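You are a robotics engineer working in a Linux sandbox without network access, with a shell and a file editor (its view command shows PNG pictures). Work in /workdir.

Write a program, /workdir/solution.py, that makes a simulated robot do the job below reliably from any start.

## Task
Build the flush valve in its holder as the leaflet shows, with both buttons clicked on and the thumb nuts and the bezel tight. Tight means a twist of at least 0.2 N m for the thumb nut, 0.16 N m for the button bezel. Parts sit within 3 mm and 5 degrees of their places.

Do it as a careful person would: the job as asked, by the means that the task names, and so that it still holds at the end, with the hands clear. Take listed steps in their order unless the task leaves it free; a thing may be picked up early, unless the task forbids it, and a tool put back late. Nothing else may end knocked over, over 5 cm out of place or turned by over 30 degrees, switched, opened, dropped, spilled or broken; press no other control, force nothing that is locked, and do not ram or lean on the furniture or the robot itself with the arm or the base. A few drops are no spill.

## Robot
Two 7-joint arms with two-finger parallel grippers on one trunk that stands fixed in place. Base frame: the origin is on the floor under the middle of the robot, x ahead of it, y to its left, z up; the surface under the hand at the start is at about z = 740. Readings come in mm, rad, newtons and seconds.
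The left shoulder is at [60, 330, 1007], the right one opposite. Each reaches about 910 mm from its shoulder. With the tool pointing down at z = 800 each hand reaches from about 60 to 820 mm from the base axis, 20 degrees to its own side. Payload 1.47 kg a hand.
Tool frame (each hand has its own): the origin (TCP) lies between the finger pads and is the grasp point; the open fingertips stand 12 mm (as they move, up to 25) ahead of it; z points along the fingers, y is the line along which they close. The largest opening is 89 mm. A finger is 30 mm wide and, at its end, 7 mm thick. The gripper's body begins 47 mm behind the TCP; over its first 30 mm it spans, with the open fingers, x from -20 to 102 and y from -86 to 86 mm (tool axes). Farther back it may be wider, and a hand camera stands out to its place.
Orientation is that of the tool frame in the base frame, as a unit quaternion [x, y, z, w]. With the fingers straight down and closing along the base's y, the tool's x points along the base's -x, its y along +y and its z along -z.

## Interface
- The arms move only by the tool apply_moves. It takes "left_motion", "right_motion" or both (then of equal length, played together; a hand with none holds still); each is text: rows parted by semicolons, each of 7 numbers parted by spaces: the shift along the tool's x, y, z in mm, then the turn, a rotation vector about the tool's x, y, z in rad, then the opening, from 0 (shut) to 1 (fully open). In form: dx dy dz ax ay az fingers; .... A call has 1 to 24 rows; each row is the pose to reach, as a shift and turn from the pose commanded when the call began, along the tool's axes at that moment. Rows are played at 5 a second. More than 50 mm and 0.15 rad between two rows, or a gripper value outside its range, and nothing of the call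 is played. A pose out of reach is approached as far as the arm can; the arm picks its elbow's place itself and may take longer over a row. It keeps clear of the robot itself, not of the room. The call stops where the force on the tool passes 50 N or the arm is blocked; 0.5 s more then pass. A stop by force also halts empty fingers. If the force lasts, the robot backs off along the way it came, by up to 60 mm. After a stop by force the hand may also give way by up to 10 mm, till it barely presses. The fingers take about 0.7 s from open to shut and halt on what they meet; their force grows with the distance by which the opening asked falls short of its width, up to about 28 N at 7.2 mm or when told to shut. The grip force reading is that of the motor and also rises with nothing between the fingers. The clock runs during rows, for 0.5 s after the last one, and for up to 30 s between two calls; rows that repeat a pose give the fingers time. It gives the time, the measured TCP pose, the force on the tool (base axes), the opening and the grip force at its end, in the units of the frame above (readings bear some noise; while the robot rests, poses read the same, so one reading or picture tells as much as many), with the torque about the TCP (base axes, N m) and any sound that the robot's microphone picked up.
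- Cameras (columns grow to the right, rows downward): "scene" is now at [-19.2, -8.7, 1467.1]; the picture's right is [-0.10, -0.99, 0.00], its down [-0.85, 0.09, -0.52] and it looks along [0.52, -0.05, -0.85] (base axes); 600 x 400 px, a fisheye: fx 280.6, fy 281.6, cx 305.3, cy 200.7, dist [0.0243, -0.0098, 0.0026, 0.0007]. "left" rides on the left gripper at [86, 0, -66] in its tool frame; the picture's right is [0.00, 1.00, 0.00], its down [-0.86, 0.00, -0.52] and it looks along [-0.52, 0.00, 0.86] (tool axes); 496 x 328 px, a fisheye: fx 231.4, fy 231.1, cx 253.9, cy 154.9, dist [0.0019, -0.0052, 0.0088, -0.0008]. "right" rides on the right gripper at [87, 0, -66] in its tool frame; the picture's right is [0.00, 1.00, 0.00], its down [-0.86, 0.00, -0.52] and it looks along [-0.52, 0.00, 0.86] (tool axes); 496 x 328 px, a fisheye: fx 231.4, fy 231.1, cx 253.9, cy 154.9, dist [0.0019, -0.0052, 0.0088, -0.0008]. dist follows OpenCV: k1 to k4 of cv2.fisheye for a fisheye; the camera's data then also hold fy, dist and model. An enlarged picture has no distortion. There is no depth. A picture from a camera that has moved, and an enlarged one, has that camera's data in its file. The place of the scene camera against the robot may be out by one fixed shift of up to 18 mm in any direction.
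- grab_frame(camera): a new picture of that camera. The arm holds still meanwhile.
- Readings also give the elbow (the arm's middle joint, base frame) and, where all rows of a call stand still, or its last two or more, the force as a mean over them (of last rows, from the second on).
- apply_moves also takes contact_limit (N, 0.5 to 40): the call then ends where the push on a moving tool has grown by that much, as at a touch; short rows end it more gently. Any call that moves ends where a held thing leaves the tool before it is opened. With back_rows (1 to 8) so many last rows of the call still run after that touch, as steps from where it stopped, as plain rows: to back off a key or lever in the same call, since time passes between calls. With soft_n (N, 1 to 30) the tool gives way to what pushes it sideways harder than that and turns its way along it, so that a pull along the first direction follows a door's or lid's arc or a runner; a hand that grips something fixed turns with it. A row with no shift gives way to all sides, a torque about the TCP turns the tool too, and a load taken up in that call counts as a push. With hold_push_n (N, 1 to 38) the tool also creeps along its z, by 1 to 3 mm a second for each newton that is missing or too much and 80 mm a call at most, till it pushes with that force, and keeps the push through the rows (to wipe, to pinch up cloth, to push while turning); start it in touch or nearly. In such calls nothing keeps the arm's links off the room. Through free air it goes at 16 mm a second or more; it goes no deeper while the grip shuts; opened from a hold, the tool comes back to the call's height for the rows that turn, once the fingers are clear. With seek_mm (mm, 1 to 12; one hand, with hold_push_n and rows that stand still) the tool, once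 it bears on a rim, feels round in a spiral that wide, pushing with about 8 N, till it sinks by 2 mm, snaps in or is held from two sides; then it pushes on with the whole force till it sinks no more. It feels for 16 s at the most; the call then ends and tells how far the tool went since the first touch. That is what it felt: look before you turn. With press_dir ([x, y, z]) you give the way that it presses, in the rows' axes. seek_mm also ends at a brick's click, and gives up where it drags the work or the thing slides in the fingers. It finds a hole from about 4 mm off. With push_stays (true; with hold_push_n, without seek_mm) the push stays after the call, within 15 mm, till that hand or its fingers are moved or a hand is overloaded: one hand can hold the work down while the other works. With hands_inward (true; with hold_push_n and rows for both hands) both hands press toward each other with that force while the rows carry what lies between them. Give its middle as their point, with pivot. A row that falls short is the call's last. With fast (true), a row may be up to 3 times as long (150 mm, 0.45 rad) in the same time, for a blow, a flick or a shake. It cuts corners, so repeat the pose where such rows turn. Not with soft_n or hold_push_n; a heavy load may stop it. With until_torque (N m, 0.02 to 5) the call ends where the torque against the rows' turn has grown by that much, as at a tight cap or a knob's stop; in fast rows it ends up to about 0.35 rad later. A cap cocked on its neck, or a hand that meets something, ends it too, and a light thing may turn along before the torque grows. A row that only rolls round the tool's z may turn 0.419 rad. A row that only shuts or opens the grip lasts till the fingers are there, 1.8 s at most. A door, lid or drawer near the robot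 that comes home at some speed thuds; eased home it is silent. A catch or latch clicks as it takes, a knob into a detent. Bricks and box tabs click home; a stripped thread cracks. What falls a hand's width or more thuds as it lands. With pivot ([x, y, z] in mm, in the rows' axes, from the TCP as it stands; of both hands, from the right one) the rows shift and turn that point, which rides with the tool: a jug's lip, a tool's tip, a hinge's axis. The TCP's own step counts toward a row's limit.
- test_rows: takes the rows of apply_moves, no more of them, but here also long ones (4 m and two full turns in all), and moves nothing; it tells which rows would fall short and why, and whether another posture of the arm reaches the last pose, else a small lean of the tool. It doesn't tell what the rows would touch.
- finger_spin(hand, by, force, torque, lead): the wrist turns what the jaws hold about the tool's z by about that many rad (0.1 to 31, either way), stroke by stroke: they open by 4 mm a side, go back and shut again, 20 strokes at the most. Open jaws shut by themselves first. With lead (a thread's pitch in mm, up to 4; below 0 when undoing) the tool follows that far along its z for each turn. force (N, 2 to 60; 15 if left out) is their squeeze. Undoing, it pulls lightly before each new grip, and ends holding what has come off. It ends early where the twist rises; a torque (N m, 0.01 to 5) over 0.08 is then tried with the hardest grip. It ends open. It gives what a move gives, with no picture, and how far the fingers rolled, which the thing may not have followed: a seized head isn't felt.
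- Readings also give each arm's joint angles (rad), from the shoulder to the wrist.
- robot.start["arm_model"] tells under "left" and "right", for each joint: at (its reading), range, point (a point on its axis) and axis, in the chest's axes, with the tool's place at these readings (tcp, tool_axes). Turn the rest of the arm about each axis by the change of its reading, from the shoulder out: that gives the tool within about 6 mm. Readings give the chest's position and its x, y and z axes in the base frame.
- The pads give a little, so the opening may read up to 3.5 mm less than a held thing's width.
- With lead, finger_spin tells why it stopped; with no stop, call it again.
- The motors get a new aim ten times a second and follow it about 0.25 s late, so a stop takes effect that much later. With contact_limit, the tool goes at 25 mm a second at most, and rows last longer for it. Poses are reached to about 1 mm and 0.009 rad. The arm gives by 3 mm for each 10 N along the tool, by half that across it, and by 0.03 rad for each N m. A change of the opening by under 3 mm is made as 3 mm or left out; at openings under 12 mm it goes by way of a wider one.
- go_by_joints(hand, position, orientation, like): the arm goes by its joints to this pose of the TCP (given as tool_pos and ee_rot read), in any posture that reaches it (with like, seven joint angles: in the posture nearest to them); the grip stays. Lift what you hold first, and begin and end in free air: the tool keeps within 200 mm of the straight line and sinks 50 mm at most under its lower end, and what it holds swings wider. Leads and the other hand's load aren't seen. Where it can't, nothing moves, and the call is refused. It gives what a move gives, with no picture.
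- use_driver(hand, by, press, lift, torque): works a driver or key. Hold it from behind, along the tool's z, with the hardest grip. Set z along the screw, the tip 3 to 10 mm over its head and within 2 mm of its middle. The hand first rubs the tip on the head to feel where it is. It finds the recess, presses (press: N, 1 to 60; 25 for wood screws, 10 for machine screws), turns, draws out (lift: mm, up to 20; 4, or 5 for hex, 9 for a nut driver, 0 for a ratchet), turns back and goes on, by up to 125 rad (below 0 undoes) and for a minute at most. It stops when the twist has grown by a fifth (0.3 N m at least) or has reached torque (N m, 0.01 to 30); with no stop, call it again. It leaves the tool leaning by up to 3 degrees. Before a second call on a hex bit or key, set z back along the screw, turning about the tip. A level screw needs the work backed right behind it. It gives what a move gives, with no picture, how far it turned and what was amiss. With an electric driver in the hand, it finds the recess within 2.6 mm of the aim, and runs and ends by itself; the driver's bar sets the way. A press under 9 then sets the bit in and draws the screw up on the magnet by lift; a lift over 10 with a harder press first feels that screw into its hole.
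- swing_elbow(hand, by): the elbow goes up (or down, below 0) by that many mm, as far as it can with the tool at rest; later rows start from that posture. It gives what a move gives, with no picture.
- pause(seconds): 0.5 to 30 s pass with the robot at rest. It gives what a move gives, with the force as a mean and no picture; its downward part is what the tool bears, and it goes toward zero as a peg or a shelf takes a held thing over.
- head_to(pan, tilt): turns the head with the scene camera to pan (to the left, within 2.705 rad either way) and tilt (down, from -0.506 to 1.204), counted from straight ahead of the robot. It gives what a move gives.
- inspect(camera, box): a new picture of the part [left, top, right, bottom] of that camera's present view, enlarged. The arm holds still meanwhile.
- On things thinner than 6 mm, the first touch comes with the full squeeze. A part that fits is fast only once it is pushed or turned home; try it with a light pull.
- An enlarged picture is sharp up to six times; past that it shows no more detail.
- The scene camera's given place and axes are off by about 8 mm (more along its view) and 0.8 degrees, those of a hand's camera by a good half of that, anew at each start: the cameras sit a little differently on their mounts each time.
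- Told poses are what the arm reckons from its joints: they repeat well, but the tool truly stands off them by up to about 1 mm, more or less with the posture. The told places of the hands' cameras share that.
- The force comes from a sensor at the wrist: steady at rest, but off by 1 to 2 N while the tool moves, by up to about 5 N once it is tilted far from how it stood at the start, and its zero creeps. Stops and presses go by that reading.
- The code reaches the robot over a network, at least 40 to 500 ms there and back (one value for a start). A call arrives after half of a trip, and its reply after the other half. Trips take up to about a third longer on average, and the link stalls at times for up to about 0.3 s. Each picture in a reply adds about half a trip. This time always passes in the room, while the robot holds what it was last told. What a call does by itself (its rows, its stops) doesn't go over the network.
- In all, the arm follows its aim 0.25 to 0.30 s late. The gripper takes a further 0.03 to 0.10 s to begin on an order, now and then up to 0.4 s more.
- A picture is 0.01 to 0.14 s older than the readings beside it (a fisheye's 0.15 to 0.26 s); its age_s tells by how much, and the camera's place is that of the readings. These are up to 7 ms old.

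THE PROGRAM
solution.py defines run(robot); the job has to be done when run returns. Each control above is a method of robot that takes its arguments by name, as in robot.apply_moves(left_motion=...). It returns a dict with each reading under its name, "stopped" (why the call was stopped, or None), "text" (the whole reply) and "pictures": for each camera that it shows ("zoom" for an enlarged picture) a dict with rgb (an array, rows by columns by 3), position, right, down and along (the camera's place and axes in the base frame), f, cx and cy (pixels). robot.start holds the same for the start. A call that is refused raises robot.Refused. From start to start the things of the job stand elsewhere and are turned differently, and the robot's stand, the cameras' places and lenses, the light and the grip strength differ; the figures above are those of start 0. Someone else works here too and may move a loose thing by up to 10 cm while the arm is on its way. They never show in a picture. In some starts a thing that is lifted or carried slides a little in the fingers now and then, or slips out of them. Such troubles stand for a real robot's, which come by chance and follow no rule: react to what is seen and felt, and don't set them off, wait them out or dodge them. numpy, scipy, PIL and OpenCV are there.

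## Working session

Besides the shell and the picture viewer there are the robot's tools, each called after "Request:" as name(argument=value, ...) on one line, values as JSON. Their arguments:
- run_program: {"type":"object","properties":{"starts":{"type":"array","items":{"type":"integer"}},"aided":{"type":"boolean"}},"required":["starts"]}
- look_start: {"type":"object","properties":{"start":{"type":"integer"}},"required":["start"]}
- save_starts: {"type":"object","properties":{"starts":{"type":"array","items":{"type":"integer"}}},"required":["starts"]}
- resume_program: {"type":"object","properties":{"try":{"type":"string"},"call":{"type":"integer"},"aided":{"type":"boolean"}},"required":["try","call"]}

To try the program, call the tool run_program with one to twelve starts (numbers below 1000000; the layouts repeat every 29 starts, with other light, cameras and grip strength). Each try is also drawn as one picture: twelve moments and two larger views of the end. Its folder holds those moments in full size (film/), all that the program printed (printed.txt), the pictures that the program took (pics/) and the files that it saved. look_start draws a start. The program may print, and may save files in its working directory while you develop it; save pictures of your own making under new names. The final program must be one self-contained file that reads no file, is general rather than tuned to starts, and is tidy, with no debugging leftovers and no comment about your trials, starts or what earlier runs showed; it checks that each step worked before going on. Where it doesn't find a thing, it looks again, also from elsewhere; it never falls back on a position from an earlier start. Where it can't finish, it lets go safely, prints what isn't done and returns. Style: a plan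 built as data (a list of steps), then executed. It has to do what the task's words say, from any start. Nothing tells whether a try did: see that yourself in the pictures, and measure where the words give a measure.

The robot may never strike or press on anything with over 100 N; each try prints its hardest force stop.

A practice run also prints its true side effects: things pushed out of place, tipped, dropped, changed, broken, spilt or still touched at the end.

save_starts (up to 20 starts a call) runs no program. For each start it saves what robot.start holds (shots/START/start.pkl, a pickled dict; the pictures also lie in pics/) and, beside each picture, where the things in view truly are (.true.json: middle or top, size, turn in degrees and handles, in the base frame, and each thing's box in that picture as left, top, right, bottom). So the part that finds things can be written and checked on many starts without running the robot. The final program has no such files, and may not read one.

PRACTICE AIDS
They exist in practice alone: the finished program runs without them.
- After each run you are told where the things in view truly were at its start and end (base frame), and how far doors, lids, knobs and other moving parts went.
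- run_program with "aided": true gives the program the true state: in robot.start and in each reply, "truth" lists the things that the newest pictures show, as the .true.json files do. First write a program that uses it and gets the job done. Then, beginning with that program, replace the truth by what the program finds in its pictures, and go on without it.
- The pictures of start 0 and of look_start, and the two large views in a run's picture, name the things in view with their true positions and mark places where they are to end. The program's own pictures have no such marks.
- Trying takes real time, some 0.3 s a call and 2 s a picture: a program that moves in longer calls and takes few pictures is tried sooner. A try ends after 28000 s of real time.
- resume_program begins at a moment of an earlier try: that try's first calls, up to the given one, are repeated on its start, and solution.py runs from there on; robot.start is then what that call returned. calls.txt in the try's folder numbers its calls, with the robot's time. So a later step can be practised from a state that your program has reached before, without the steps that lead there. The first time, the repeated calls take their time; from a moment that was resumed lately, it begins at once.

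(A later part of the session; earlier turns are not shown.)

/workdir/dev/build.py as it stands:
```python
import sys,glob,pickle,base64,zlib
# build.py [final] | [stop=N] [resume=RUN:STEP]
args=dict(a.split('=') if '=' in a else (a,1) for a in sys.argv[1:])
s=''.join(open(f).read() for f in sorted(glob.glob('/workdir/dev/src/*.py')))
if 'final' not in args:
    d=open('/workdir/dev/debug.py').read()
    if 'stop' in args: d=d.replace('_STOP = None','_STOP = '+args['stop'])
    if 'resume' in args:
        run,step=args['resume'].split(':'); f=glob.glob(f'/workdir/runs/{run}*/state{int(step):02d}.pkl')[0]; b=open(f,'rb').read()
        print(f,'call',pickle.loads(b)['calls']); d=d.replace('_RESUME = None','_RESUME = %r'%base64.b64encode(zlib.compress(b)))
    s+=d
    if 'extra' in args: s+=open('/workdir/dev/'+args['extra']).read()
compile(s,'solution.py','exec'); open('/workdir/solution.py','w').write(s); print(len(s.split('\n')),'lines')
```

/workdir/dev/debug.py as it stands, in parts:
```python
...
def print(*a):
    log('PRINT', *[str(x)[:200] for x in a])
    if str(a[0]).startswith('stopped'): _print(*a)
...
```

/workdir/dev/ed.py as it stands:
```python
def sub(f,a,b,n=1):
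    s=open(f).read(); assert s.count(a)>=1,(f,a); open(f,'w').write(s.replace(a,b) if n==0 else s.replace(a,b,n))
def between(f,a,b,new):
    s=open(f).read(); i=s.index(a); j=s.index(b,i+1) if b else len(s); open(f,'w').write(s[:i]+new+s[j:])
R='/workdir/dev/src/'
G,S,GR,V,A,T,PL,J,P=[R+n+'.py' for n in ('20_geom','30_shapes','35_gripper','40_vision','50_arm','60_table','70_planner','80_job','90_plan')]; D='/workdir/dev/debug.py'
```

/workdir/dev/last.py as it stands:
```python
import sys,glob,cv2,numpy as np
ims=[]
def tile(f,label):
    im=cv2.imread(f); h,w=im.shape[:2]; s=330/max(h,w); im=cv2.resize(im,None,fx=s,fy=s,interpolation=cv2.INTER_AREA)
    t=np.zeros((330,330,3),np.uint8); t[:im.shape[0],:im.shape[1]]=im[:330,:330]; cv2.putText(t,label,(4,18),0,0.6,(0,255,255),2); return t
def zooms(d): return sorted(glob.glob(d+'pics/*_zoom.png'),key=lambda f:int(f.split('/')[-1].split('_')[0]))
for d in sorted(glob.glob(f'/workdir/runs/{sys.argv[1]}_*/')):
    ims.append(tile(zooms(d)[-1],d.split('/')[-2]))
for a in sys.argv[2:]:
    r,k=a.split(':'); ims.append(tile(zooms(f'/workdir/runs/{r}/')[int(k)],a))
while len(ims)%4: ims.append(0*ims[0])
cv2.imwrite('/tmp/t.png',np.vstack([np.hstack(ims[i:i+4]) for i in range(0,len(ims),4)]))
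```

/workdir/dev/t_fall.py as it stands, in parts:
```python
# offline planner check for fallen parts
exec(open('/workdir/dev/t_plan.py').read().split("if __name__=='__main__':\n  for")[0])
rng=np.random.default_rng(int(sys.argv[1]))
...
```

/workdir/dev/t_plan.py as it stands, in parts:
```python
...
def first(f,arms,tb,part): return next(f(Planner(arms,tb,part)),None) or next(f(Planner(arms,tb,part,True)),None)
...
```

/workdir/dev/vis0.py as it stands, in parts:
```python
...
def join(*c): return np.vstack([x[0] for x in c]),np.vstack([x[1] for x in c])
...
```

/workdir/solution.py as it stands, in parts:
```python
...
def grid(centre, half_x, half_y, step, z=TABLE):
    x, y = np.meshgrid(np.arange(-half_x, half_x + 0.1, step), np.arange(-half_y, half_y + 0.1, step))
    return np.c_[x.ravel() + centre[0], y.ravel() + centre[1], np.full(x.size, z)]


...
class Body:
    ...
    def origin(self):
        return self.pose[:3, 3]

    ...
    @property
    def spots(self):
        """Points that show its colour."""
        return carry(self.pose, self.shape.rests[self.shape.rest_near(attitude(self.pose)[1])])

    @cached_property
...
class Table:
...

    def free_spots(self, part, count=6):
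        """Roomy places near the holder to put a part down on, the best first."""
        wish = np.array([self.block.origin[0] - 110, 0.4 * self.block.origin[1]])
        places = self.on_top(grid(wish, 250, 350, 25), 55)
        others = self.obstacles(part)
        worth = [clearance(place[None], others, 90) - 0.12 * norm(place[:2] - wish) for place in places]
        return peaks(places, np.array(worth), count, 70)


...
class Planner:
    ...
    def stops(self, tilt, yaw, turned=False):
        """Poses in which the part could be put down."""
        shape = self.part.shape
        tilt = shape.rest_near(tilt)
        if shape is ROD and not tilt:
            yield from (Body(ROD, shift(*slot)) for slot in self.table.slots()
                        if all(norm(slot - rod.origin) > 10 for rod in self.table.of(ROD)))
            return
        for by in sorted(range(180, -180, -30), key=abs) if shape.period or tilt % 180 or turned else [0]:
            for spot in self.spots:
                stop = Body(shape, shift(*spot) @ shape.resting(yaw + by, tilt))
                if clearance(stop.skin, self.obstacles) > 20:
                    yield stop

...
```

View /tmp/t.png

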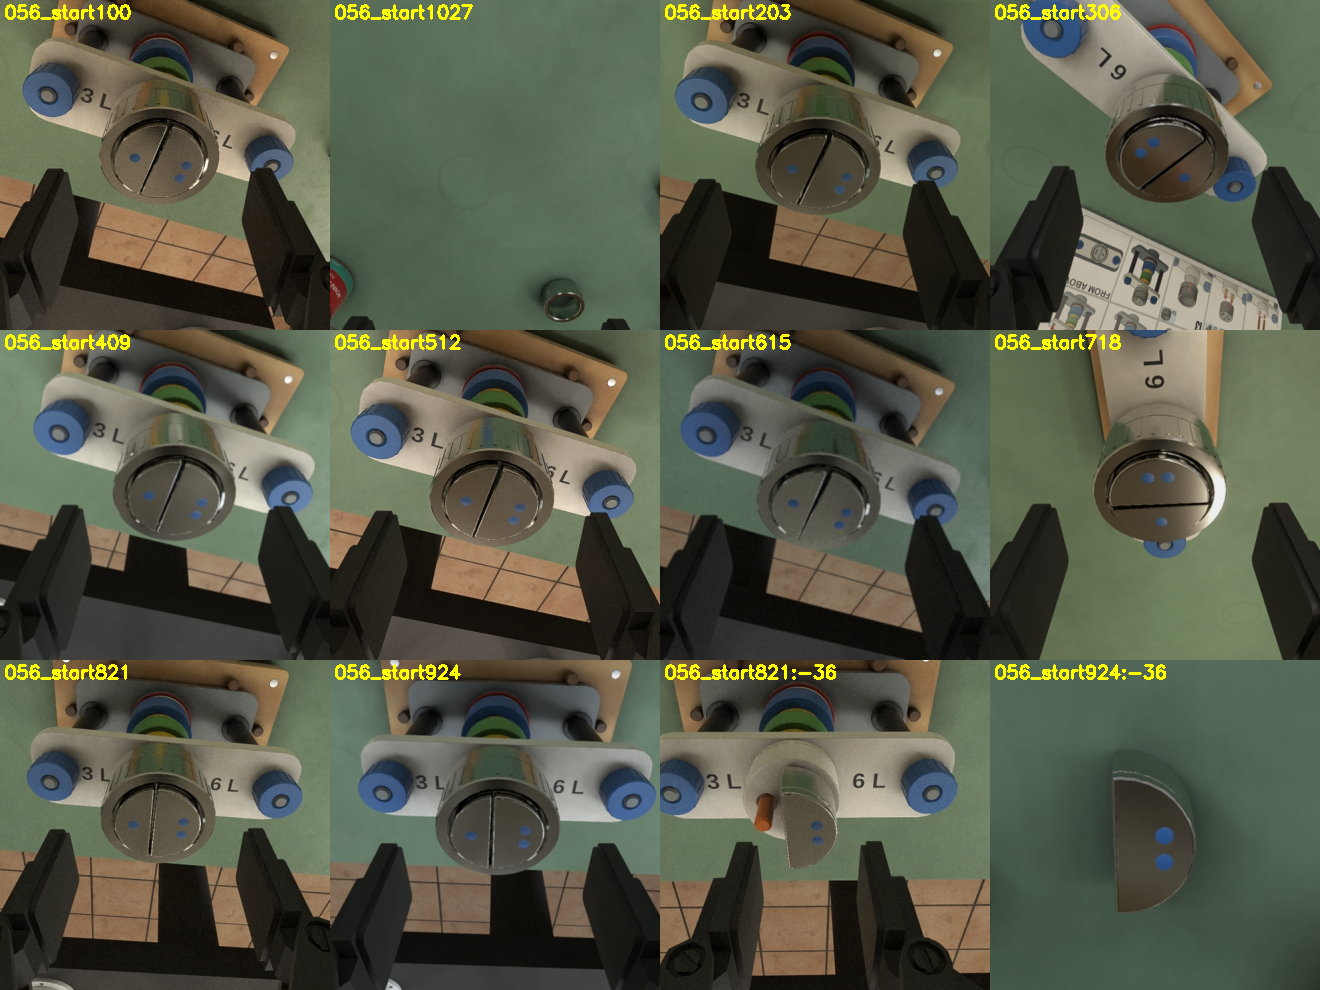

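```bash
cd /workdir && cat dev/t_plan.py; head -c 900 /tmp/plan_old_a.txt; python dev/last.py none 056_start924:-34 056_start924:-33 056_start924:-32 056_start924:-31
```

```text
# offline planner check on the true layouts (with make room)
exec(open('/workdir/dev/tune.py').read().split("if __name__")[0])
from layouts import things
class FakeLink:
    def __init__(s,n): s.readings=pickle.load(open(f'/workdir/shots/{n}/start.pkl','rb'))
class FJ: pass
def setup(n):
    T=things(n); Bs=[t['centre'][:2] for t in T if 'base' in t['name']]; C=np.array(Bs[0]) if Bs else holder_xy(T); L=FakeLink(n); arms=[Arm(L,'left'),Arm(L,'right')]
    plan=make_plan(); tb=Table(Counter([RACK]+[s.shape for s in plan if isinstance(s,Fit)]))
    H=shift(*C,TABLE); tb.block=Body(BLOCK,H); tb.built[FOOTING]=Body(BASE,H)
    tb.loose=[true_body(t) for t in T if t['name'] in SH]+[Body(RACK,shift(*(C-[30,285]),TABLE))]
    c=tb.cells; tb.open=((c[:,0]>C[0]-225)&(c[:,0]<C[0]+400)&(abs(c[:,1]-C[1])<750)).reshape(151,-1)
    tb.clutter=[Body(Shape('c',[Prism(box(C[0]+255,C[0]+600,C[1]-20,C[1]+400),0,270)]),shift(z=TABLE))]
    return arms,plan,tb,C
def tag(m,part): return '%s%d'%(m.grip.arm.side[0].upper(),round(tilt_of(m.grip.tool)))+'x'*int(abs(m.grip.width-part.shape.hold.width)>.2)+('(%.0f)'%m.cost if m.cost>5 else '')
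def first(f,arms,tb,part): return next(f(Planner(arms,tb,part)),None) or next(f(Planner(arms,tb,part,True)),None)
def solve(arms,tb,part,st):
    s=''
    for k in range(4):
        m=first(lambda P:P.options(st),arms,tb,part)
        if m is None: s+='NONE '+st.shape.name; break
        s+=tag(m,part)
        if not m.stop: break
        s+='>'; new=part.moved(raised(m.goal,-1)); tb.swap(part,new); part=new
    tb.swap(part); return s
if __name__=='__main__':
  for n in map(int,sys.argv[1:]) if sys.argv[1:] else range(20):
    arms,plan,tb,C=setup(n); out=[]; t0=time.time(); j=FJ(); j.arms=arms; j.table=tb
    for k in range(4):
        for part in plan[1].hemmed_in(j):
            m=first(lambda P:P.shunts(),arms,tb,part); out.append('[room %s %s]'%(part.shape.name,m and tag(m,part)))
            if m: tb.swap(part,part.moved(raised(m.goal,-1))); break
        else: break
    for st in plan:
        if not isinstance(st,Fit): continue
        part=tb.next_for(st); out.append(solve(arms,tb,part,st) if part else '?'); tb.built[st]=Body(st.shape,tb.frame@st.place@shift(z=-st.sinks))
    print(n,C,' '.join(out),'%.0fs'%(time.time()-t0),flush=True)
0 [595.  -5.] L0 L0 L0 R0 R15 L0 L0 R0 L0 R0 R0 R0 R0 R0(7) R0x>L60(11)>R0x R0 9s
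1 [595.  95.] L0 L15 L0 L0 L0 L0 L0 R0 L0 L0 R0 L0 L15(7) R0x>L0x R60(14)>R0x>L0x L0 5s
2 [595.  -5.] L0 L15 L0 L15(6) L0 L0 R0 R0 R0 R0 R0 R0 R0 R0(6) L0x(5)>L60(11)>R0x R15 7s
3 [545. 145.] L0 L0 L0 R0 L0 L0 L0 R15 L0 L0 R0 L0 L0 R0x>L0x L0x>L60(11)>L0x L15 8s
4 [595.  45.] [room large flush button L0(11)] L0 L0 L0 L0 R0 L0 R15 R0 R0 L0(5) R0 R0 R0 L0x R0x>L60(11)>L0x R0 13s
5 [595.  95.] L0 L0 L0 L0 L0 L0 L0 R0 L0 L0 R30 L0 L15(7) L0x R0x>L60(11)>L0x L15 8s
6 [595.  -5.] L0 L0 L0 L0 L0 L0 L15 R0 L0 R0 R0 R0 R0 R0(6) R15x(10)>L60(11)>R0x R0 7s
7 [645.  45.] L0 R15 L0 L15 L0 L0 L0 R0 L0 R15 R15 ? ? L0(6) R0x>L60(11)>L0x R15 6s
8 [595. 145.] L0 L0 L0 L0(6) L0 L0 L0 L0 L0 L0 L0 L0 L0 L0x L15x>L60(11)>L0x R15 8s
9 [695. 145.] [room float collar L15] L0 L0 L0 L15(5) L15 L0 L15 R30 L0 L0 L15 ? ? L0x R45(12)>R60
```

View /tmp/t.png

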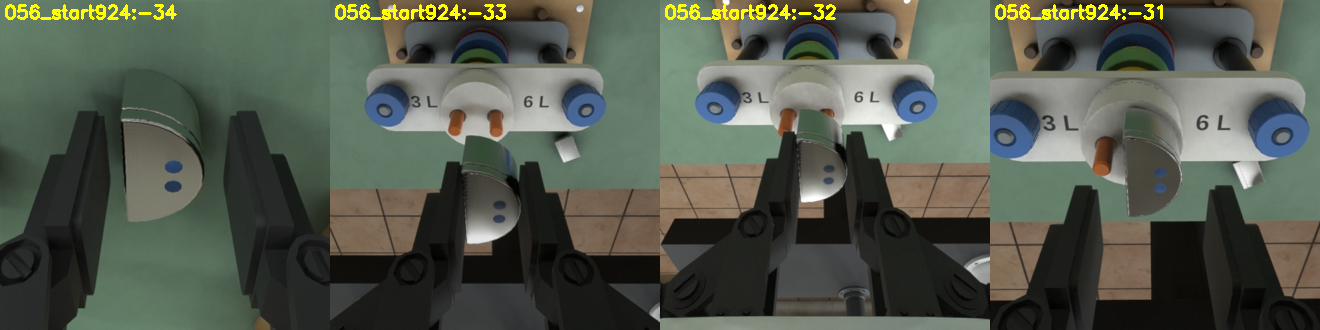

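```bash
cd /workdir && cat > /tmp/e.py <<'EOF'
exec(open('/workdir/dev/ed.py').read())
sub(T,'''    def free_spots(self, part, count=6):
        """Roomy places near the holder to put a part down on, the best first."""''','''    def free_spots(self, part, border=55, count=6):
        """Roomy places near the holder to put a part down on, the best first."""''')
sub(T,"grid(wish, 250, 350, 25), 55)","grid(wish, 250, 350, 25), border)")
sub(PL,'''    def spots(self):
        return self.table.free_spots(self.part)
''','''    def spots(self):
        """Places so far from the table's edge that a dropped part would hardly fall off, and then any others."""
        return self.table.free_spots(self.part, border=160, count=4), self.table.free_spots(self.part)
''')
sub(PL,'''        for by in sorted(range(180, -180, -30), key=abs) if shape.period or tilt % 180 or turned else [0]:
            for spot in self.spots:
''','''        turns = sorted(range(180, -180, -30), key=abs) if shape.period or tilt % 180 or turned else [0]
        for spots, by in product(self.spots, turns):
            for spot in spots:
''')
F='/workdir/dev/t_plan.py'
sub(F,"C[0]-225","C[0]-240")
sub(F,"s+='>';","s+='@%d>'%(m.goal[0,3]-tb.block.origin[0]+245);")
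EOF
python /tmp/e.py; head -5 dev/env.py; python dev/build.py >/dev/null
timeout 550 python dev/t_plan.py 0 1 2 3 4 5 6 7 8 9 > /tmp/plan_new_a.txt 2>&1 &
timeout 550 python dev/t_plan.py 10 11 12 13 14 15 16 17 18 19 > /tmp/plan_new_b.txt 2>&1; wait
cp /tmp/solution_056.py solution.py
cat > /tmp/cmp.py <<'EOF'
f=lambda k:[' '.join(w for w in l.split()[1:] if '>' in w or 'NONE' in w or w.endswith('s')) for s in 'ab' for l in open(f'/tmp/plan_{k}_{s}.txt')]
for n,(a,b) in enumerate(zip(f('old'),f('new'))): print(n,a.replace('x',''),' || ',b.replace('x',''))
EOF
python /tmp/cmp.py
```

```text
import glob,sys,time
sys.path.insert(0,'/workdir/dev')
for _f in sorted(glob.glob(__import__('os').environ.get('SRC','/workdir/dev/src')+'/*.py')): exec(compile(open(_f).read(),_f,'exec'))
np.set_printoptions(precision=2,suppress=True,linewidth=170)
def draw(view,bodies,scale=1.0,others=(),col=(255,0,255),im=None):
0 R0>L60(11)>R0 9s  ||  R0@185>L60(11)@185>L0 13s
1 R0>L0 R60(14)>R0>L0 5s  ||  L45(7)@185>L0 R60(11)@110>L0(6)@185>L0 8s
2 L0(5)>L60(11)>R0 7s  ||  L0(5)@185>L60(11)@185>L0 11s
3 R0>L0 L0>L60(11)>L0 8s  ||  R30(5)@335>L0 L0@385>L60(12)@335>L0 14s
4 R0>L60(11)>L0 13s  ||  R15@185>L60(11)@360>L0 27s
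5 R0>L60(11)>L0 8s  ||  L45(14)@185>L60(12)@185>L0 10s
6 R15(10)>L60(11)>R0 7s  ||  R15(10)@185>L60(11)@185>L0 9s
7 R0>L60(11)>L0 6s  ||  L0(6)@185>L60(15)@260>L0 8s
8 L15>L60(11)>L0 8s  ||  L15@385>L60(13)@185>L0 12s
9 R45(12)>R60(11)>R0>L0 6s  ||  R45(12)@104>R60(11)@60>R0@85>L0 12s
10 R0>L60(11)>R0 8s  ||  R0@185>L60(14)@185>L0 12s
11 R15(6)>L0 R0>L60(11)>L0 8s  ||  R15(7)@185>L0 R-20(6)@185>L60(11)@360>L0 12s
12 R30(9)>R0 R60(11)>R0(5) 5s  ||  R30(8)@185>L0 R60(11)@85>R0(5) 8s
13 R-20(10)>R0 R0>L60(11)>R0 8s  ||  R-20(12)@185>R0 R0@185>L60(14)@185>L0 13s
14 R60(13)>R0 8s  ||  R60(13)@310>R0 11s
15 L0>L60(11)>L0 9s  ||  L0@185>L60(14)@260>L0 13s
16 R0>L0 L0>L60(11)>L0 9s  ||  L15@185>L0 L0@185>L60(12)@185>L0 12s
17 R-20(8)>L0 L0>L60(11)>R0 9s  ||  R30(8)@185>L0 L0@185>L60(11)@185>L0 15s
18 R0>R60(12)>L0 8s  ||  R0@329>R60(11)@335>R0(6) 16s
19 R0>L60(11)>R0 8s  ||  R0@185>L60(14)@185>L0 11s
```

```bash
cd /workdir && cmp solution.py /tmp/solution_056.py && echo same && wc solution.py && diff -r dev/src /tmp/src_056; ls dev dev/src; ls | head -50
```

```text
same
  2336  13398 113011 solution.py
diff -r dev/src/60_table.py /tmp/src_056/60_table.py
178c178
<     def free_spots(self, part, border=55, count=6):
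---
>     def free_spots(self, part, count=6):
181c181
<         places = self.on_top(grid(wish, 250, 350, 25), border)
---
>         places = self.on_top(grid(wish, 250, 350, 25), 55)
diff -r dev/src/70_planner.py /tmp/src_056/70_planner.py
183,184c183
<         """Places so far from the table's edge that a dropped part would hardly fall off, and then any others."""
<         return self.table.free_spots(self.part, border=160, count=4), self.table.free_spots(self.part)
---
>         return self.table.free_spots(self.part)
194,196c193,194
<         turns = sorted(range(180, -180, -30), key=abs) if shape.period or tilt % 180 or turned else [0]
<         for spots, by in product(self.spots, turns):
<             for spot in spots:
---
>         for by in sorted(range(180, -180, -30), key=abs) if shape.period or tilt % 180 or turned else [0]:
>             for spot in self.spots:
dev:
build.py
cal.pkl
data.py
debug.py
e1.py
e10.py
e11.py
e12.py
e13.py
e14.py
e15.py
e16.py
e2.py
e3.py
e4.py
e5.py
e6.py
e7.py
e8.py
e9.py
ed.py
env.py
last.py
layouts.py
lg.sh
lib0.py
lib1.py
odd.sh
pic.py
plan_diff.sh
slides.py
slips.py
sm.py
src
st.py
t_clue2.py
t_fall.py
t_over.py
t_plan.py
t_survey.py
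t_twin.py
t_twin2.py
tile.py
tune.py
vis0.py
x1.py
x2.py
x_drop.py
x_drop2.py
x_miss.py
x_torque.py
x_torque2.py
yaws.py

dev/src:
10_head.py
20_geom.py
30_shapes.py
35_gripper.py
40_vision.py
50_arm.py
60_table.py
70_planner.py
80_job.py
90_plan.py
dev
pics
runs
shots
solution.py
start0
```

```bash
cd /workdir && cat dev/src/10_head.py dev/src/90_plan.py dev/src/70_planner.py
```

```text
"""Builds the flush valve in its holder, in the order of the leaflet.

Every thing is modelled as a few convex prisms. The same models serve to find things in the
pictures, to measure how a part sits in the fingers, and to choose grips that touch nothing else.
Lengths are mm and angles degrees unless a name says otherwise; poses are 4 x 4 matrices.
"""
from collections import Counter
from contextlib import suppress
from copy import copy
from dataclasses import dataclass, field, replace
from functools import cached_property, lru_cache
from itertools import islice, product

import cv2
import numpy as np
from numpy.linalg import inv, norm
from scipy.spatial.transform import Rotation

TABLE = 740.0


class Trouble(Exception):
    """Something went wrong that another attempt may put right."""


class Slip(Trouble):
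    """A part has left the fingers."""


class GiveUp(Exception):
    """The job cannot go on."""



# ---------------------------------------------------------------- the steps

@dataclass(frozen=True)
class Survey:
    name: str

    def do(self, job):
        overview = job.overview()
        job.find_holder(overview)
        job.survey(overview)


@dataclass(frozen=True)
class MakeRoom:
    """Moves aside, while that can still be done, the parts that the growing valve would hem in."""
    name: str
    fits: tuple

    def hemmed_in(self, job):
        future = copy(job.table)
        future.built = dict(future.built)
        for step in self.fits:
            part = future.next_for(step)
            if part and not any(Planner(job.arms, future, part).grips(part)):
                yield part
            future.swap(part)
            future.settle(step)

    def do(self, job):
        for _ in range(4):
            if not any(map(job.shunt, self.hemmed_in(job))):
                break


@dataclass(frozen=True)
class Fit:
    """Puts a part on its host. Heights are those of the part's underside above the table."""
    name: str
    shape: Shape
    host: 'Fit' = None    # the step that put in place what it goes onto
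    y: float = 0.0
    entry: float = 0.0    # where it first meets what is already built
    guided: float = 0.0   # below this, it can only slide on to its seat
    seat: float = 0.0     # where it comes to rest
    sinks: float = 0.0    # how much further it goes when it is clicked or screwed home
    drop: float = 1.5     # how far above its seat it is let go
    yaw: float = 0.0
    low: float = None     # how far down the fingers reach, if less far than usual
    square: bool = False  # whether the hand has to be upright
    push: float = 0.0     # the force that a push fit takes

    @property
    def place(self):
        return shift(0, self.y, self.seat) @ turn(z=self.yaw)

    def body(self, frame):
        return Body(self.shape, frame @ self.place)

    def do(self, job):
        excess = job.check_seat(self) if self in job.table.built else None
        if excess is None:
            excess = job.check_seat(self, self.bring(job))
        if excess is not None and excess > SEATED:
            excess = job.push_down(self, self.push or 15)
        if excess is None or excess > SEATED:
            raise Trouble(f'the {self.shape.name} is not on its seat')
        job.table.settle(self)

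    def bring(self, job):
        for _ in range(6):
            move = job.fetch(self)
            if move.stop:
                job.put_down(move)
                continue
            arm = move.grip.arm
            try:
                self.insert(job, move)
            finally:
                # Even a part that slipped from the fingers may have fallen onto its seat.
                if arm.load is None:
                    job.table.settle(self)
            job.leave(arm, self)
            return arm
        raise Trouble(f'the {self.shape.name} cannot be brought within reach')

    def line_up(self, job, arm, height):
        """Measures the held part against its host, and brings it right over it."""
        mouth = carry(job.table.frame, [0, self.y, self.entry])
        held = arm.held
        view = arm.view((held.middle + mouth) / 2, max(held.ball[1] + 25, 0.9 * norm(held.middle - mouth), 75))
        if not job.weigh_up(arm, view):
            raise Trouble(f'the {self.shape.name} does not sit in the fingers as it should')
        frame = job.sight(view, self.host, mouth, arm.held)
        goal = shift(*carry(frame, [0, self.y, self.entry])[:2], TABLE + height) @ turn(z=attitude(frame)[0] + self.yaw)
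        tool = job.tool_for(arm, goal)
        arm.go(raised(tool, 2))
        arm.go(tool)
        return goal

    def insert(self, job, move):
        arm = move.grip.arm
        job.travel(arm, arm.drawn_in(raised(move.release, move.rise + 25)))
        self.line_up(job, arm, self.entry + 5)
        job.link.sounds.clear()
        for _ in range(4):
            if self.slide_on(arm, self.line_up(job, arm, self.entry + 3)):
                break
            arm.go(raised(arm.pose, TABLE + self.entry + 8 - arm.held.origin[2]), step=8)
        else:
            raise Trouble(f'the {self.shape.name} does not go on')
        arm.let_go(move.opening)

    def slide_on(self, arm, goal):
        """Lowers the part from just over its host; True if it gets far enough to be let go."""
        def lower(over):
            end = np.r_[over[:2], TABLE + self.seat + self.drop]
            return arm.feel(shift(*end - carry(arm.aim, arm.load.origin)) @ arm.aim, force=5, step=2)

        def is_guided():
            return arm.held.origin[2] < TABLE + self.guided

        def is_cocked():
            seen = follow(arm.view_load(), arm.held, arm.pose)
            return seen.rating > 0.5 and seen.pose[2, 2] < np.cos(np.radians(9))

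        through = lower(goal[:3, 3])
        for _ in range(2):
            if not through and not is_guided():
                arm.seek(self.push or 8)
                if not self.push:
                    arm.ease()
                    through = lower(arm.held.origin)
        if not through and self.push:
            arm.shove(self.push)
            return is_guided()
        return through or is_guided() and not is_cocked()


@dataclass(frozen=True)
class Click:
    """Presses a button home with the shut fingertips."""
    name: str
    fit: Fit

    def do(self, job):
        if self.fit not in job.table.built:
            self.fit.do(job)
        excess = job.push_down(self.fit, 38)
        if excess is None or excess > SEATED or 'snap' not in ' '.join(job.link.sounds):
            raise Trouble(f'the {self.fit.shape.name} has not clicked')
        for _ in range(3):
            if excess is not None and abs(job.table.skew(self.fit)) > 1.8:
                excess = job.push_down(self.fit, 5)
        if excess is None or abs(job.table.skew(self.fit)) > 5:
            raise Trouble(f'the {self.fit.shape.name} does not sit square')
        job.table.settle(self.fit, sunk=True)


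@dataclass(frozen=True)
class Tighten:
    """Screws a part down until it has twice stood the torque (N m)."""
    name: str
    fit: Fit
    lead: float
    torque: float

    def do(self, job):
        step, hold = self.fit, self.fit.shape.hold
        if step not in job.table.built:
            step.do(job)
        height = step.seat - step.sinks + max(hold.low, 4) + tip_of(hold.width)
        arm, tool = job.hover(step, height, hold.width + 8, range(0, 360, 30))
        if not arm.feel(tool):
            raise Trouble(f'the fingers touched something beside the {step.shape.name}')
        firm = 0
        for _ in range(int(step.sinks / self.lead / 2) + 4):
            arm.go(shift(*tool[:3, 3] - arm.pose[:3, 3]) @ arm.pose)
            firm = firm + 1 if arm.spin(self.lead, self.torque) else 0
            if firm == 2:
                break
        job.leave(arm, step)
        excess = job.check_seat(step, arm)
        if firm == 2 and excess is not None and excess > SEATED - step.sinks:
            excess = job.push_down(step, 5)
        if firm < 2 or excess is None or excess > SEATED - step.sinks:
            raise Trouble(f'the {step.shape.name} is not tight on its seat')
        job.table.settle(step, sunk=True)


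@dataclass(frozen=True)
class StandBack:
    name: str

    def do(self, job):
        job.recover()
        for arm in job.arms:
            job.park(arm)


FOOTING = Fit('the base, which is in the holder', BASE)


def make_plan():
    """The leaflet's steps. The holder's +y end is the one that the valve's axis is nearer to."""
    tube = Fit('put the overflow tube on the seal', TUBE, FOOTING, VALVE_Y, 88, 53, 46)
    bridge = Fit('put the bridge on the columns', BRIDGE, FOOTING, 0, 160.5, 141, 136, yaw=90)
    nuts = [Fit('put a thumb nut on its column', NUT, bridge, COLUMN_Y * end, 160.5, 156.5, 152.5, sinks=7.5)
            for end in ENDS]
    buttons = [Fit('put the large button on its rod', LARGE_BUTTON, bridge, VALVE_Y - ROD_Y, 186, 180, 168,
                   sinks=1, drop=8.5, yaw=-90, square=True),
               Fit('put the small button on its rod', SMALL_BUTTON, bridge, VALVE_Y + ROD_Y, 191, 180, 168,
                   sinks=1, drop=9.5, yaw=90, low=16, square=True)]
    bezel = Fit('put the bezel over the buttons', BEZEL, bridge, VALVE_Y, 191, 165, 161, sinks=6)
    steps = [
        Fit('push the seal onto its seat', SEAL, FOOTING, VALVE_Y, 88, 82, 42, drop=0.0, square=True, push=36),
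        tube,
        Fit('put the large float on the tube', LARGE_FLOAT, tube, VALVE_Y, 144, 139.5, 52, drop=12, low=15),
        Fit('put the first collar on the tube', COLLAR, tube, VALVE_Y, 144, 139.5, 78),
        Fit('put the small float on the tube', SMALL_FLOAT, tube, VALVE_Y, 144, 139.5, 93),
        Fit('put the second collar on the tube', COLLAR, tube, VALVE_Y, 144, 139.5, 115),
        *(Fit('put a spacer on its column', SPACER, FOOTING, COLUMN_Y * end, 160.5, 100, 36) for end in ENDS),
        bridge,
        *(step for nut in nuts for step in (nut, Tighten('tighten the thumb nut', nut, lead=1.25, torque=0.3))),
        *(Fit('put a push rod into the bridge', ROD, bridge, VALVE_Y + ROD_Y * end, 167, 160, 148) for end in ENDS),
        *(step for button in buttons for step in (button, Click('click the button on', button))),
        bezel, Tighten('tighten the bezel', bezel, lead=2.0, torque=0.25),
    ]
    fits = tuple(step for step in steps if isinstance(step, Fit))
    return [Survey('find the holder and the parts'), MakeRoom('make room about the holder', fits), *steps]


def carry_out(job, step):
    """Does a step, and tries again until it is done or the same thing keeps going wrong."""
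    job.lessons = Lessons()
    troubles = Counter()
    while max(troubles.values(), default=0) < 4 and troubles.total() < 10:
        try:
            if troubles:
                job.recover()
            return step.do(job)
        except Trouble as trouble:
            print(f'{step.name}: {trouble}')
            troubles[str(trouble)] += 0.5 if isinstance(trouble, Slip) else 1
    raise GiveUp(f'too much went wrong in trying to {step.name}')


def run(robot):
    plan = make_plan()
    job = Job(robot, Counter([RACK] + [step.shape for step in plan if isinstance(step, Fit)]))
    for steps in (plan, [StandBack('let go and take the hands clear')]):
        try:
            while steps:
                carry_out(job, steps[0])
                print('done:', steps.pop(0).name)
        except GiveUp as reason:
            print(f'stopped: {reason}')
            print('not done:', '; '.join(step.name for step in steps))


# ---------------------------------------------------------------- choosing grips and ways

GAP = 7.0  # between each open finger and the part


@dataclass
class Grip:
    arm: Arm
    part: Body
    tool: np.ndarray
    width: float
    opening: float = WIDEST
    cost: float = 0.0


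@dataclass
class Move:
    grip: Grip
    release: np.ndarray  # the tool's pose at which the part is let go
    goal: np.ndarray     # the part's pose then
    opening: float
    cost: float
    rise: float          # how far above that pose the straight way down begins
    stop: Body           # the part at rest on the table, unless the move fits it

    @property
    def course(self):
        pick, release = self.grip.tool, self.release
        over_pick, over_release = (self.grip.arm.drawn_in(raised(pose, 140)) for pose in (pick, release))
        return [over_pick, pick, over_pick, over_release, raised(release, self.rise), release]


@dataclass
class Lessons:
    """What has already been tried during the present step."""
    setbacks: list = field(default_factory=list)  # the arms and tilts with which it failed
    fumbles: list = field(default_factory=list)   # the grips that did not take hold
    stops: list = field(default_factory=list)     # the part as it was put down on the way


def handiest(grips):
    """The cheapest grips, and a few for each other arm and tilt."""
    chosen, kinds = [], Counter()
    for grip in sorted(grips, key=lambda grip: grip.cost):
        kind = grip.arm, round(tilt_of(grip.tool))
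        kinds[kind] += 1
        if len(chosen) < 80 or kinds[kind] <= 12:
            chosen.append(grip)
    return chosen


def is_upended(part):
    """Whether a round part stands on its head."""
    return not part.shape.period and part.pose[2, 2] < -0.99


def guises(part):
    """The poses that a part may equally be said to have, as far as they lead to other moves."""
    if part.shape.reversible and abs(part.pose[2, 2]) < 0.3:
        return [part, part.reversed()]
    if is_upended(part):
        return [part.moved(part.pose @ turn(z=yaw)) for yaw in range(0, 360, 15)]
    return [part]


def bite(part, tool, width):
    """How far inside their edges both pads meet a part."""
    x, y, z = carry(inv(tool), part.skin).T
    depth = np.minimum(15 - np.abs(x), tip_of(width) - z)
    return min(depth[np.abs(side * y - width / 2) < 2].max(initial=0) for side in ENDS)


class Planner:
    """Chooses, for the table as it is now, where the hands take a part and where they put it."""

    def __init__(self, arms, table, part, thorough=False, lessons=None):
        self.arms, self.table, self.part, self.thorough = arms, table, part, thorough
        self.lessons = lessons or Lessons()
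        self.obstacles = table.obstacles(part)
        self.known = {}

    def awkwardness(self, arm, tool, width):
        """A cost for gripping or letting go at a pose, and how wide to open there; None if it won't do."""
        key = (arm.side, round(width), *np.rint(tool[:3].ravel() * ((100, 100, 100, 5) * 3)).astype(int))
            self.known[key] = None
            tilt, winding = tilt_of(tool), abs(arm.winding(tool))
            spare = min(arm.spare(tool), arm.spare(raised(tool, 50)))
            # A steeply tilted hand is turned aside, or the wrist would be straight and might turn over.
            least, most = 55 * (abs(tilt) > 47 and not self.thorough), 140 if abs(tilt) < 20 else 95
            if (-57 < tilt < 65 and least <= winding < most and SPARE < spare < 430
                    and carry(tool, WRIST.corners)[:, 2].min() > TABLE + 10):
                for opening, price in ((width + 2 * GAP, 0.0), (width + GAP, 1.5)):
                    skin = np.vstack([arm.skin(tool, opening), carry(tool, fingers(round(width)).skin)])
                    room = clearance(skin, self.obstacles, 14)
                    if room > 1.8 and skin[:, 2].min() > TABLE + 1:
                        cost = (abs(tilt) / 15 + (winding / 100) ** 2 + max(0, 25 - spare) / 10
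                                + (14 - room) ** 2 / 40 + price)
                        self.known[key] = cost, opening
                        break

    def fumbled(self, arm, tool):
        return any(grip.arm is arm and norm(untwist(inv(grip.tool) @ tool)) < 14 for grip in self.lessons.fumbles)

    def pinches(self, part, hold, height):
        """The headings in which the fingers can close on a part, each with its middle, its width and a cost.

        A part is held most steadily across its flat sides.
        """
        yaw = attitude(part.pose)[0]
        skews = {90: 0, 0: 4}
        if not hold.sided:
            skews = dict.fromkeys(range(0, 180, 15), 0)
        elif is_upended(part):
            skews = {0: 0}
        elif self.thorough and part.upright:
            skews.update({-10: 6, 10: 6, -20: 7, 20: 7})
        for (skew, cost), turned in product(skews.items(), (0, 180)):
            heading = yaw + skew + turned
            ahead, closing = turn(z=heading)[:3, :2].T
            middle = carry(part.pose, [hold.x, 0, height]) - hold.short * ahead
            extent, lengthwise = (part.corners - middle) @ closing, abs(closing @ part.pose[:3, 2])
            if not hold.sided and lengthwise < 0.1:
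                yield heading, middle, hold.width, cost
            elif hold.sided and not 0.2 < lengthwise < 0.96 and np.ptp(extent) < WIDEST - 2 * GAP:
                yield heading, middle + (extent.max() + extent.min()) / 2 * closing, np.ptp(extent), cost

    def grips(self, part, low=None, steepest=60):
        holds, tilts, nudges = [replace(part.hold, low=low or part.hold.low)], (0, 15, 30, 45, 60, -20), [(0, 0)]
        if self.thorough and part is self.part:
            holds += () if part.upright else part.shape.shaft_holds
            tilts = range(-30, 61, 5)
            nudges = list(product((0, 0.7, 0.3 * np.ptp(part.corners[:, 2])), sorted(range(-15, 16, 3), key=abs)))
        for hold, guise, tilt in product(holds, guises(part), [tilt for tilt in tilts if abs(tilt) <= steepest]):
            inset = ((hold.high or part.shape.height) - hold.low) / 2
            for heading, middle, width, cost in self.pinches(guise, hold, hold.low + inset):
                plain = tool_pose(middle, heading, tilt) @ shift(tilt / 15, 0, inset - tip_of(width))
                if hold.high and abs(plain[:3, 2] @ part.pose[:3, 2]) > 0.55:
                    continue
                arms = [arm for arm in self.arms if arm.spare(plain) > -10]
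                for lift, slide in nudges:
                    tool = plain @ shift(slide)
                    if hold.floor:
                        tool = raised(tool, max(0, hold.floor + 2 - fingertips(inv(guise.pose) @ tool, width)))
                    tool = raised(tool, max(0, part.bounds[0][2] + 2 + lift - fingertips(tool, width - hold.gives)))
                    chancy = slide or lift or part.shape is ROD and width > 2 * ROD.hold.width
                    if not arms or chancy and bite(part, tool, width) < 3.5 or part.clearance(carry(tool, PALM)) < 3:
                        continue
                    for arm in arms[:]:
                        rated = not self.fumbled(arm, tool) and self.awkwardness(arm, tool, width)
                        if rated:
                            arms.remove(arm)
                            extra = cost + (tilt < 0) + abs(slide) / 6 + (lift > 1)
                            yield Grip(arm, guise, tool, width, rated[1], rated[0] + extra)

    def moves(self, grips, goal, step=None, stop=None):
        """The ways to bring the part to a pose with one of the grips, the handiest first."""
        spins = abs(attitude(goal)[1]) < 5 and not self.part.shape.period
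        goals = [goal @ turn(z=yaw) for yaw in range(0, 360 if spins else 1, 15)]
        rise = step.entry + 10 - step.seat - step.drop if step else 25
        moves = []
        for grip in grips:
            arm, relative = grip.arm, inv(grip.part.pose) @ grip.tool
            tilt = tilt_of(goal @ relative)
            if abs((goal @ relative)[2, 1]) > 0.1 or step and step.square and abs(tilt) > 5:
                continue
            doubt = 2 * sum(arm is failed and abs(tilt - tilted) < 8 for failed, tilted in self.lessons.setbacks)
            for pose in goals:
                release = pose @ relative
                swing = abs(arm.winding(release) - arm.winding(grip.tool))
                rated = (arm.spare(raised(release, rise)) > SPARE and (swing < 70 or tilt_of(grip.tool) < 50)
                         and self.awkwardness(arm, release, grip.width))
                if rated:
                    cost = grip.cost + rated[0] + doubt + swing / 200
                    moves.append(Move(grip, release, pose, rated[1], cost, rise, stop))
        return sorted(moves, key=lambda move: move.cost)

    @cached_property
    def spots(self):
        """Places so far from the table's edge that a dropped part would hardly fall off, and then any others."""
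        return self.table.free_spots(self.part, border=160, count=4), self.table.free_spots(self.part)

    def stops(self, tilt, yaw, turned=False):
        """Poses in which the part could be put down."""
        shape = self.part.shape
        tilt = shape.rest_near(tilt)
        if shape is ROD and not tilt:
            yield from (Body(ROD, shift(*slot)) for slot in self.table.slots()
                        if all(norm(slot - rod.origin) > 10 for rod in self.table.of(ROD)))
            return
        turns = sorted(range(180, -180, -30), key=abs) if shape.period or tilt % 180 or turned else [0]
        for spots, by in product(self.spots, turns):
            for spot in spots:
                stop = Body(shape, shift(*spot) @ shape.resting(yaw + by, tilt))
                if clearance(stop.skin, self.obstacles) > 20:
                    yield stop

    def routes(self, part, step, stops, dearest=np.inf):
        """The first moves of ways to fit the part that put it down so many times in between.

        For a part that is upside down and can lie on its side, the way ends there.
        """
        tilt, shape = attitude(part.pose)[1], part.shape
        capsized = abs(tilt) > 170 and 90 in shape.rests
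        if stops == 0 and part.upright:
            grips = handiest(self.grips(part, step.low, 0 if step.square else 45))
            yield from self.moves(grips, raised(self.table.frame @ step.place, step.drop), step)[::4]
        if stops == 0 and not capsized:
            return
        grips = handiest(self.grips(part))
        stood_up = stops == 1 and not capsized
        leans = shape.leans if stood_up and not part.upright else {0: 1}
        rest = (0, step.yaw) if stood_up else (tilt if stops else 90, 0)
        for stop, lean in product(self.stops(*rest, turned=any(leans)), leans) if grips else ():
            if stops > 1 and any(alike(stop, earlier) for earlier in self.lessons.stops):
                continue
            moves = self.moves(grips, raised(stop.pose @ shape.tipped(lean), leans[lean]), stop=stop)
            if moves and (stops == 0 or any(onward.cost < dearest
                                            for onward in islice(self.routes(stop, step, stops - 1), 1))):
                yield from moves[:2]

    def options(self, step):
        """Moves towards fitting the part; a stop on the table is preferred to a very awkward direct move."""
        direct = list(islice(self.routes(self.part, step, 0), 10))
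        if direct and self.part.upright and direct[0].cost > 9:
            yield from islice(self.routes(self.part, step, 1, direct[0].cost - 3), 6)
        yield from direct
        for stops in (1, 2):
            yield from islice(self.routes(self.part, step, stops), 10)

    def shunts(self, grips=None):
        """Moves that only take the part to a roomy place."""
        grips = grips or handiest(self.grips(self.part))
        yaw, tilt = attitude(self.part.pose)
        for stop in self.stops(tilt, yaw) if grips else ():
            yield from self.moves(grips, raised(stop.pose, 1.0), stop=stop)[:2]

    def drags(self):
        """Arms, poses in which their fingertips bear on top of the part, and shifts after which it can be gripped."""
        part, touches, shares = self.part, [], (0.1, 0.25, 0.5, 0.75, 1)
        top = max(part.skin, key=lambda point: point[2] - norm((point - part.middle)[:2]))[2]
        for arm, heading, (tilt, slide) in product(self.arms, attitude(part.pose)[0] + np.arange(0, 360, 30),
                                                   ((0, 0), (0, 14), (0, -14), (15, 15), (30, 15), (45, 15))):
            tool = tool_pose((*part.middle[:2], top), heading, tilt) @ shift(slide, 0, -tip_of(GAP))
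            rated = self.awkwardness(arm, tool, 0)
            if rated:
                touches.append((rated[0] + abs(slide) / 4 + 4 * abs(tool[:3, 1] @ part.pose[:3, 2]), arm, tool))
        touches.sort(key=lambda touch: touch[0])
        tightest = min(clearance(part.skin, self.obstacles), 3) - 1
        for length in (35, 70, 120) if touches else ():
            ways = self.table.on_top(part.middle + levels(disc(length)[::4], [0]), 55) - part.middle
            rooms = [[clearance(part.skin + share * way, self.obstacles) for share in shares] for way in ways]
            for room, way in sorted(zip(rooms, ways), key=lambda option: -sum(option[0])):
                if min(room) > tightest and any(self.grips(part.moved(shift(*way) @ part.pose))):
                    yield from ((arm, tool, shift(*way)) for _, arm, tool in touches[:8]
                                if all(self.awkwardness(arm, shift(*share * way) @ tool, 0) for share in shares))


def flight(arm, start, end, obstacles, opening, load=None):
    """Waypoints up, across and down, at the least height that keeps well clear of everything."""
    best, most = None, -np.inf
    lowest = min(start[2, 3], end[2, 3])
    for pull in (0, 120):
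        for height in (lowest, *np.arange(lowest + 15, 1080, 15)):
            first, last = (arm.drawn_in(raised(pose, max(0, height - pose[2, 3]))) for pose in (start, end))
            corners = [first, last]
            if pull:
                corners[1:1] = [shift(*pull * unit(arm.shoulder[:2] - pose[:2, 3])) @ pose for pose in corners]
            room = 22.0
            for pose in arm.way(corners[1:], 25, 12, start=first):
                points = arm.skin(pose, opening)
                if load:
                    points = np.vstack([points, carry(pose @ load.pose, load.shape.skin)])
                room = min(clearance(points, obstacles, room), points[:, 2].min() - TABLE)
                if room < most:
                    break
            if room > most + 1:
                best, most = corners, room
            if most > 21:
                return best
    if most < 3:
        raise Trouble(f'the {arm.side} arm has no clear way')
    return best


def outlooks(arm, point, height, obstacles, winding=0):
    """Poses at about a height from which the hand's camera sees a point, the handiest first."""
    options = []
    for turned, tilt, back, higher in product(range(-120, 121, 30), (0, 15, 30, 45), range(0, 201, 50), (0, 90)):
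        place = np.r_[point[:2] + back * unit(arm.shoulder[:2] - point[:2]), height + higher]
        pose = tool_pose(place, arm.bearing(place) + turned, tilt)
        seen = unit(carry(inv(pose @ arm.mount), point))
        if SPARE < arm.spare(pose) < 430 and abs(seen[0]) < 0.4 and -0.33 < seen[1] < 0.2:
            options.append((abs(turned - winding) / 30 + tilt / 25 + back / 100 + higher / 20, pose))
    for _, pose in sorted(options, key=lambda option: option[0]):
        if clearance(arm.skin(pose, WIDEST), obstacles) > 22:
            yield pose
```

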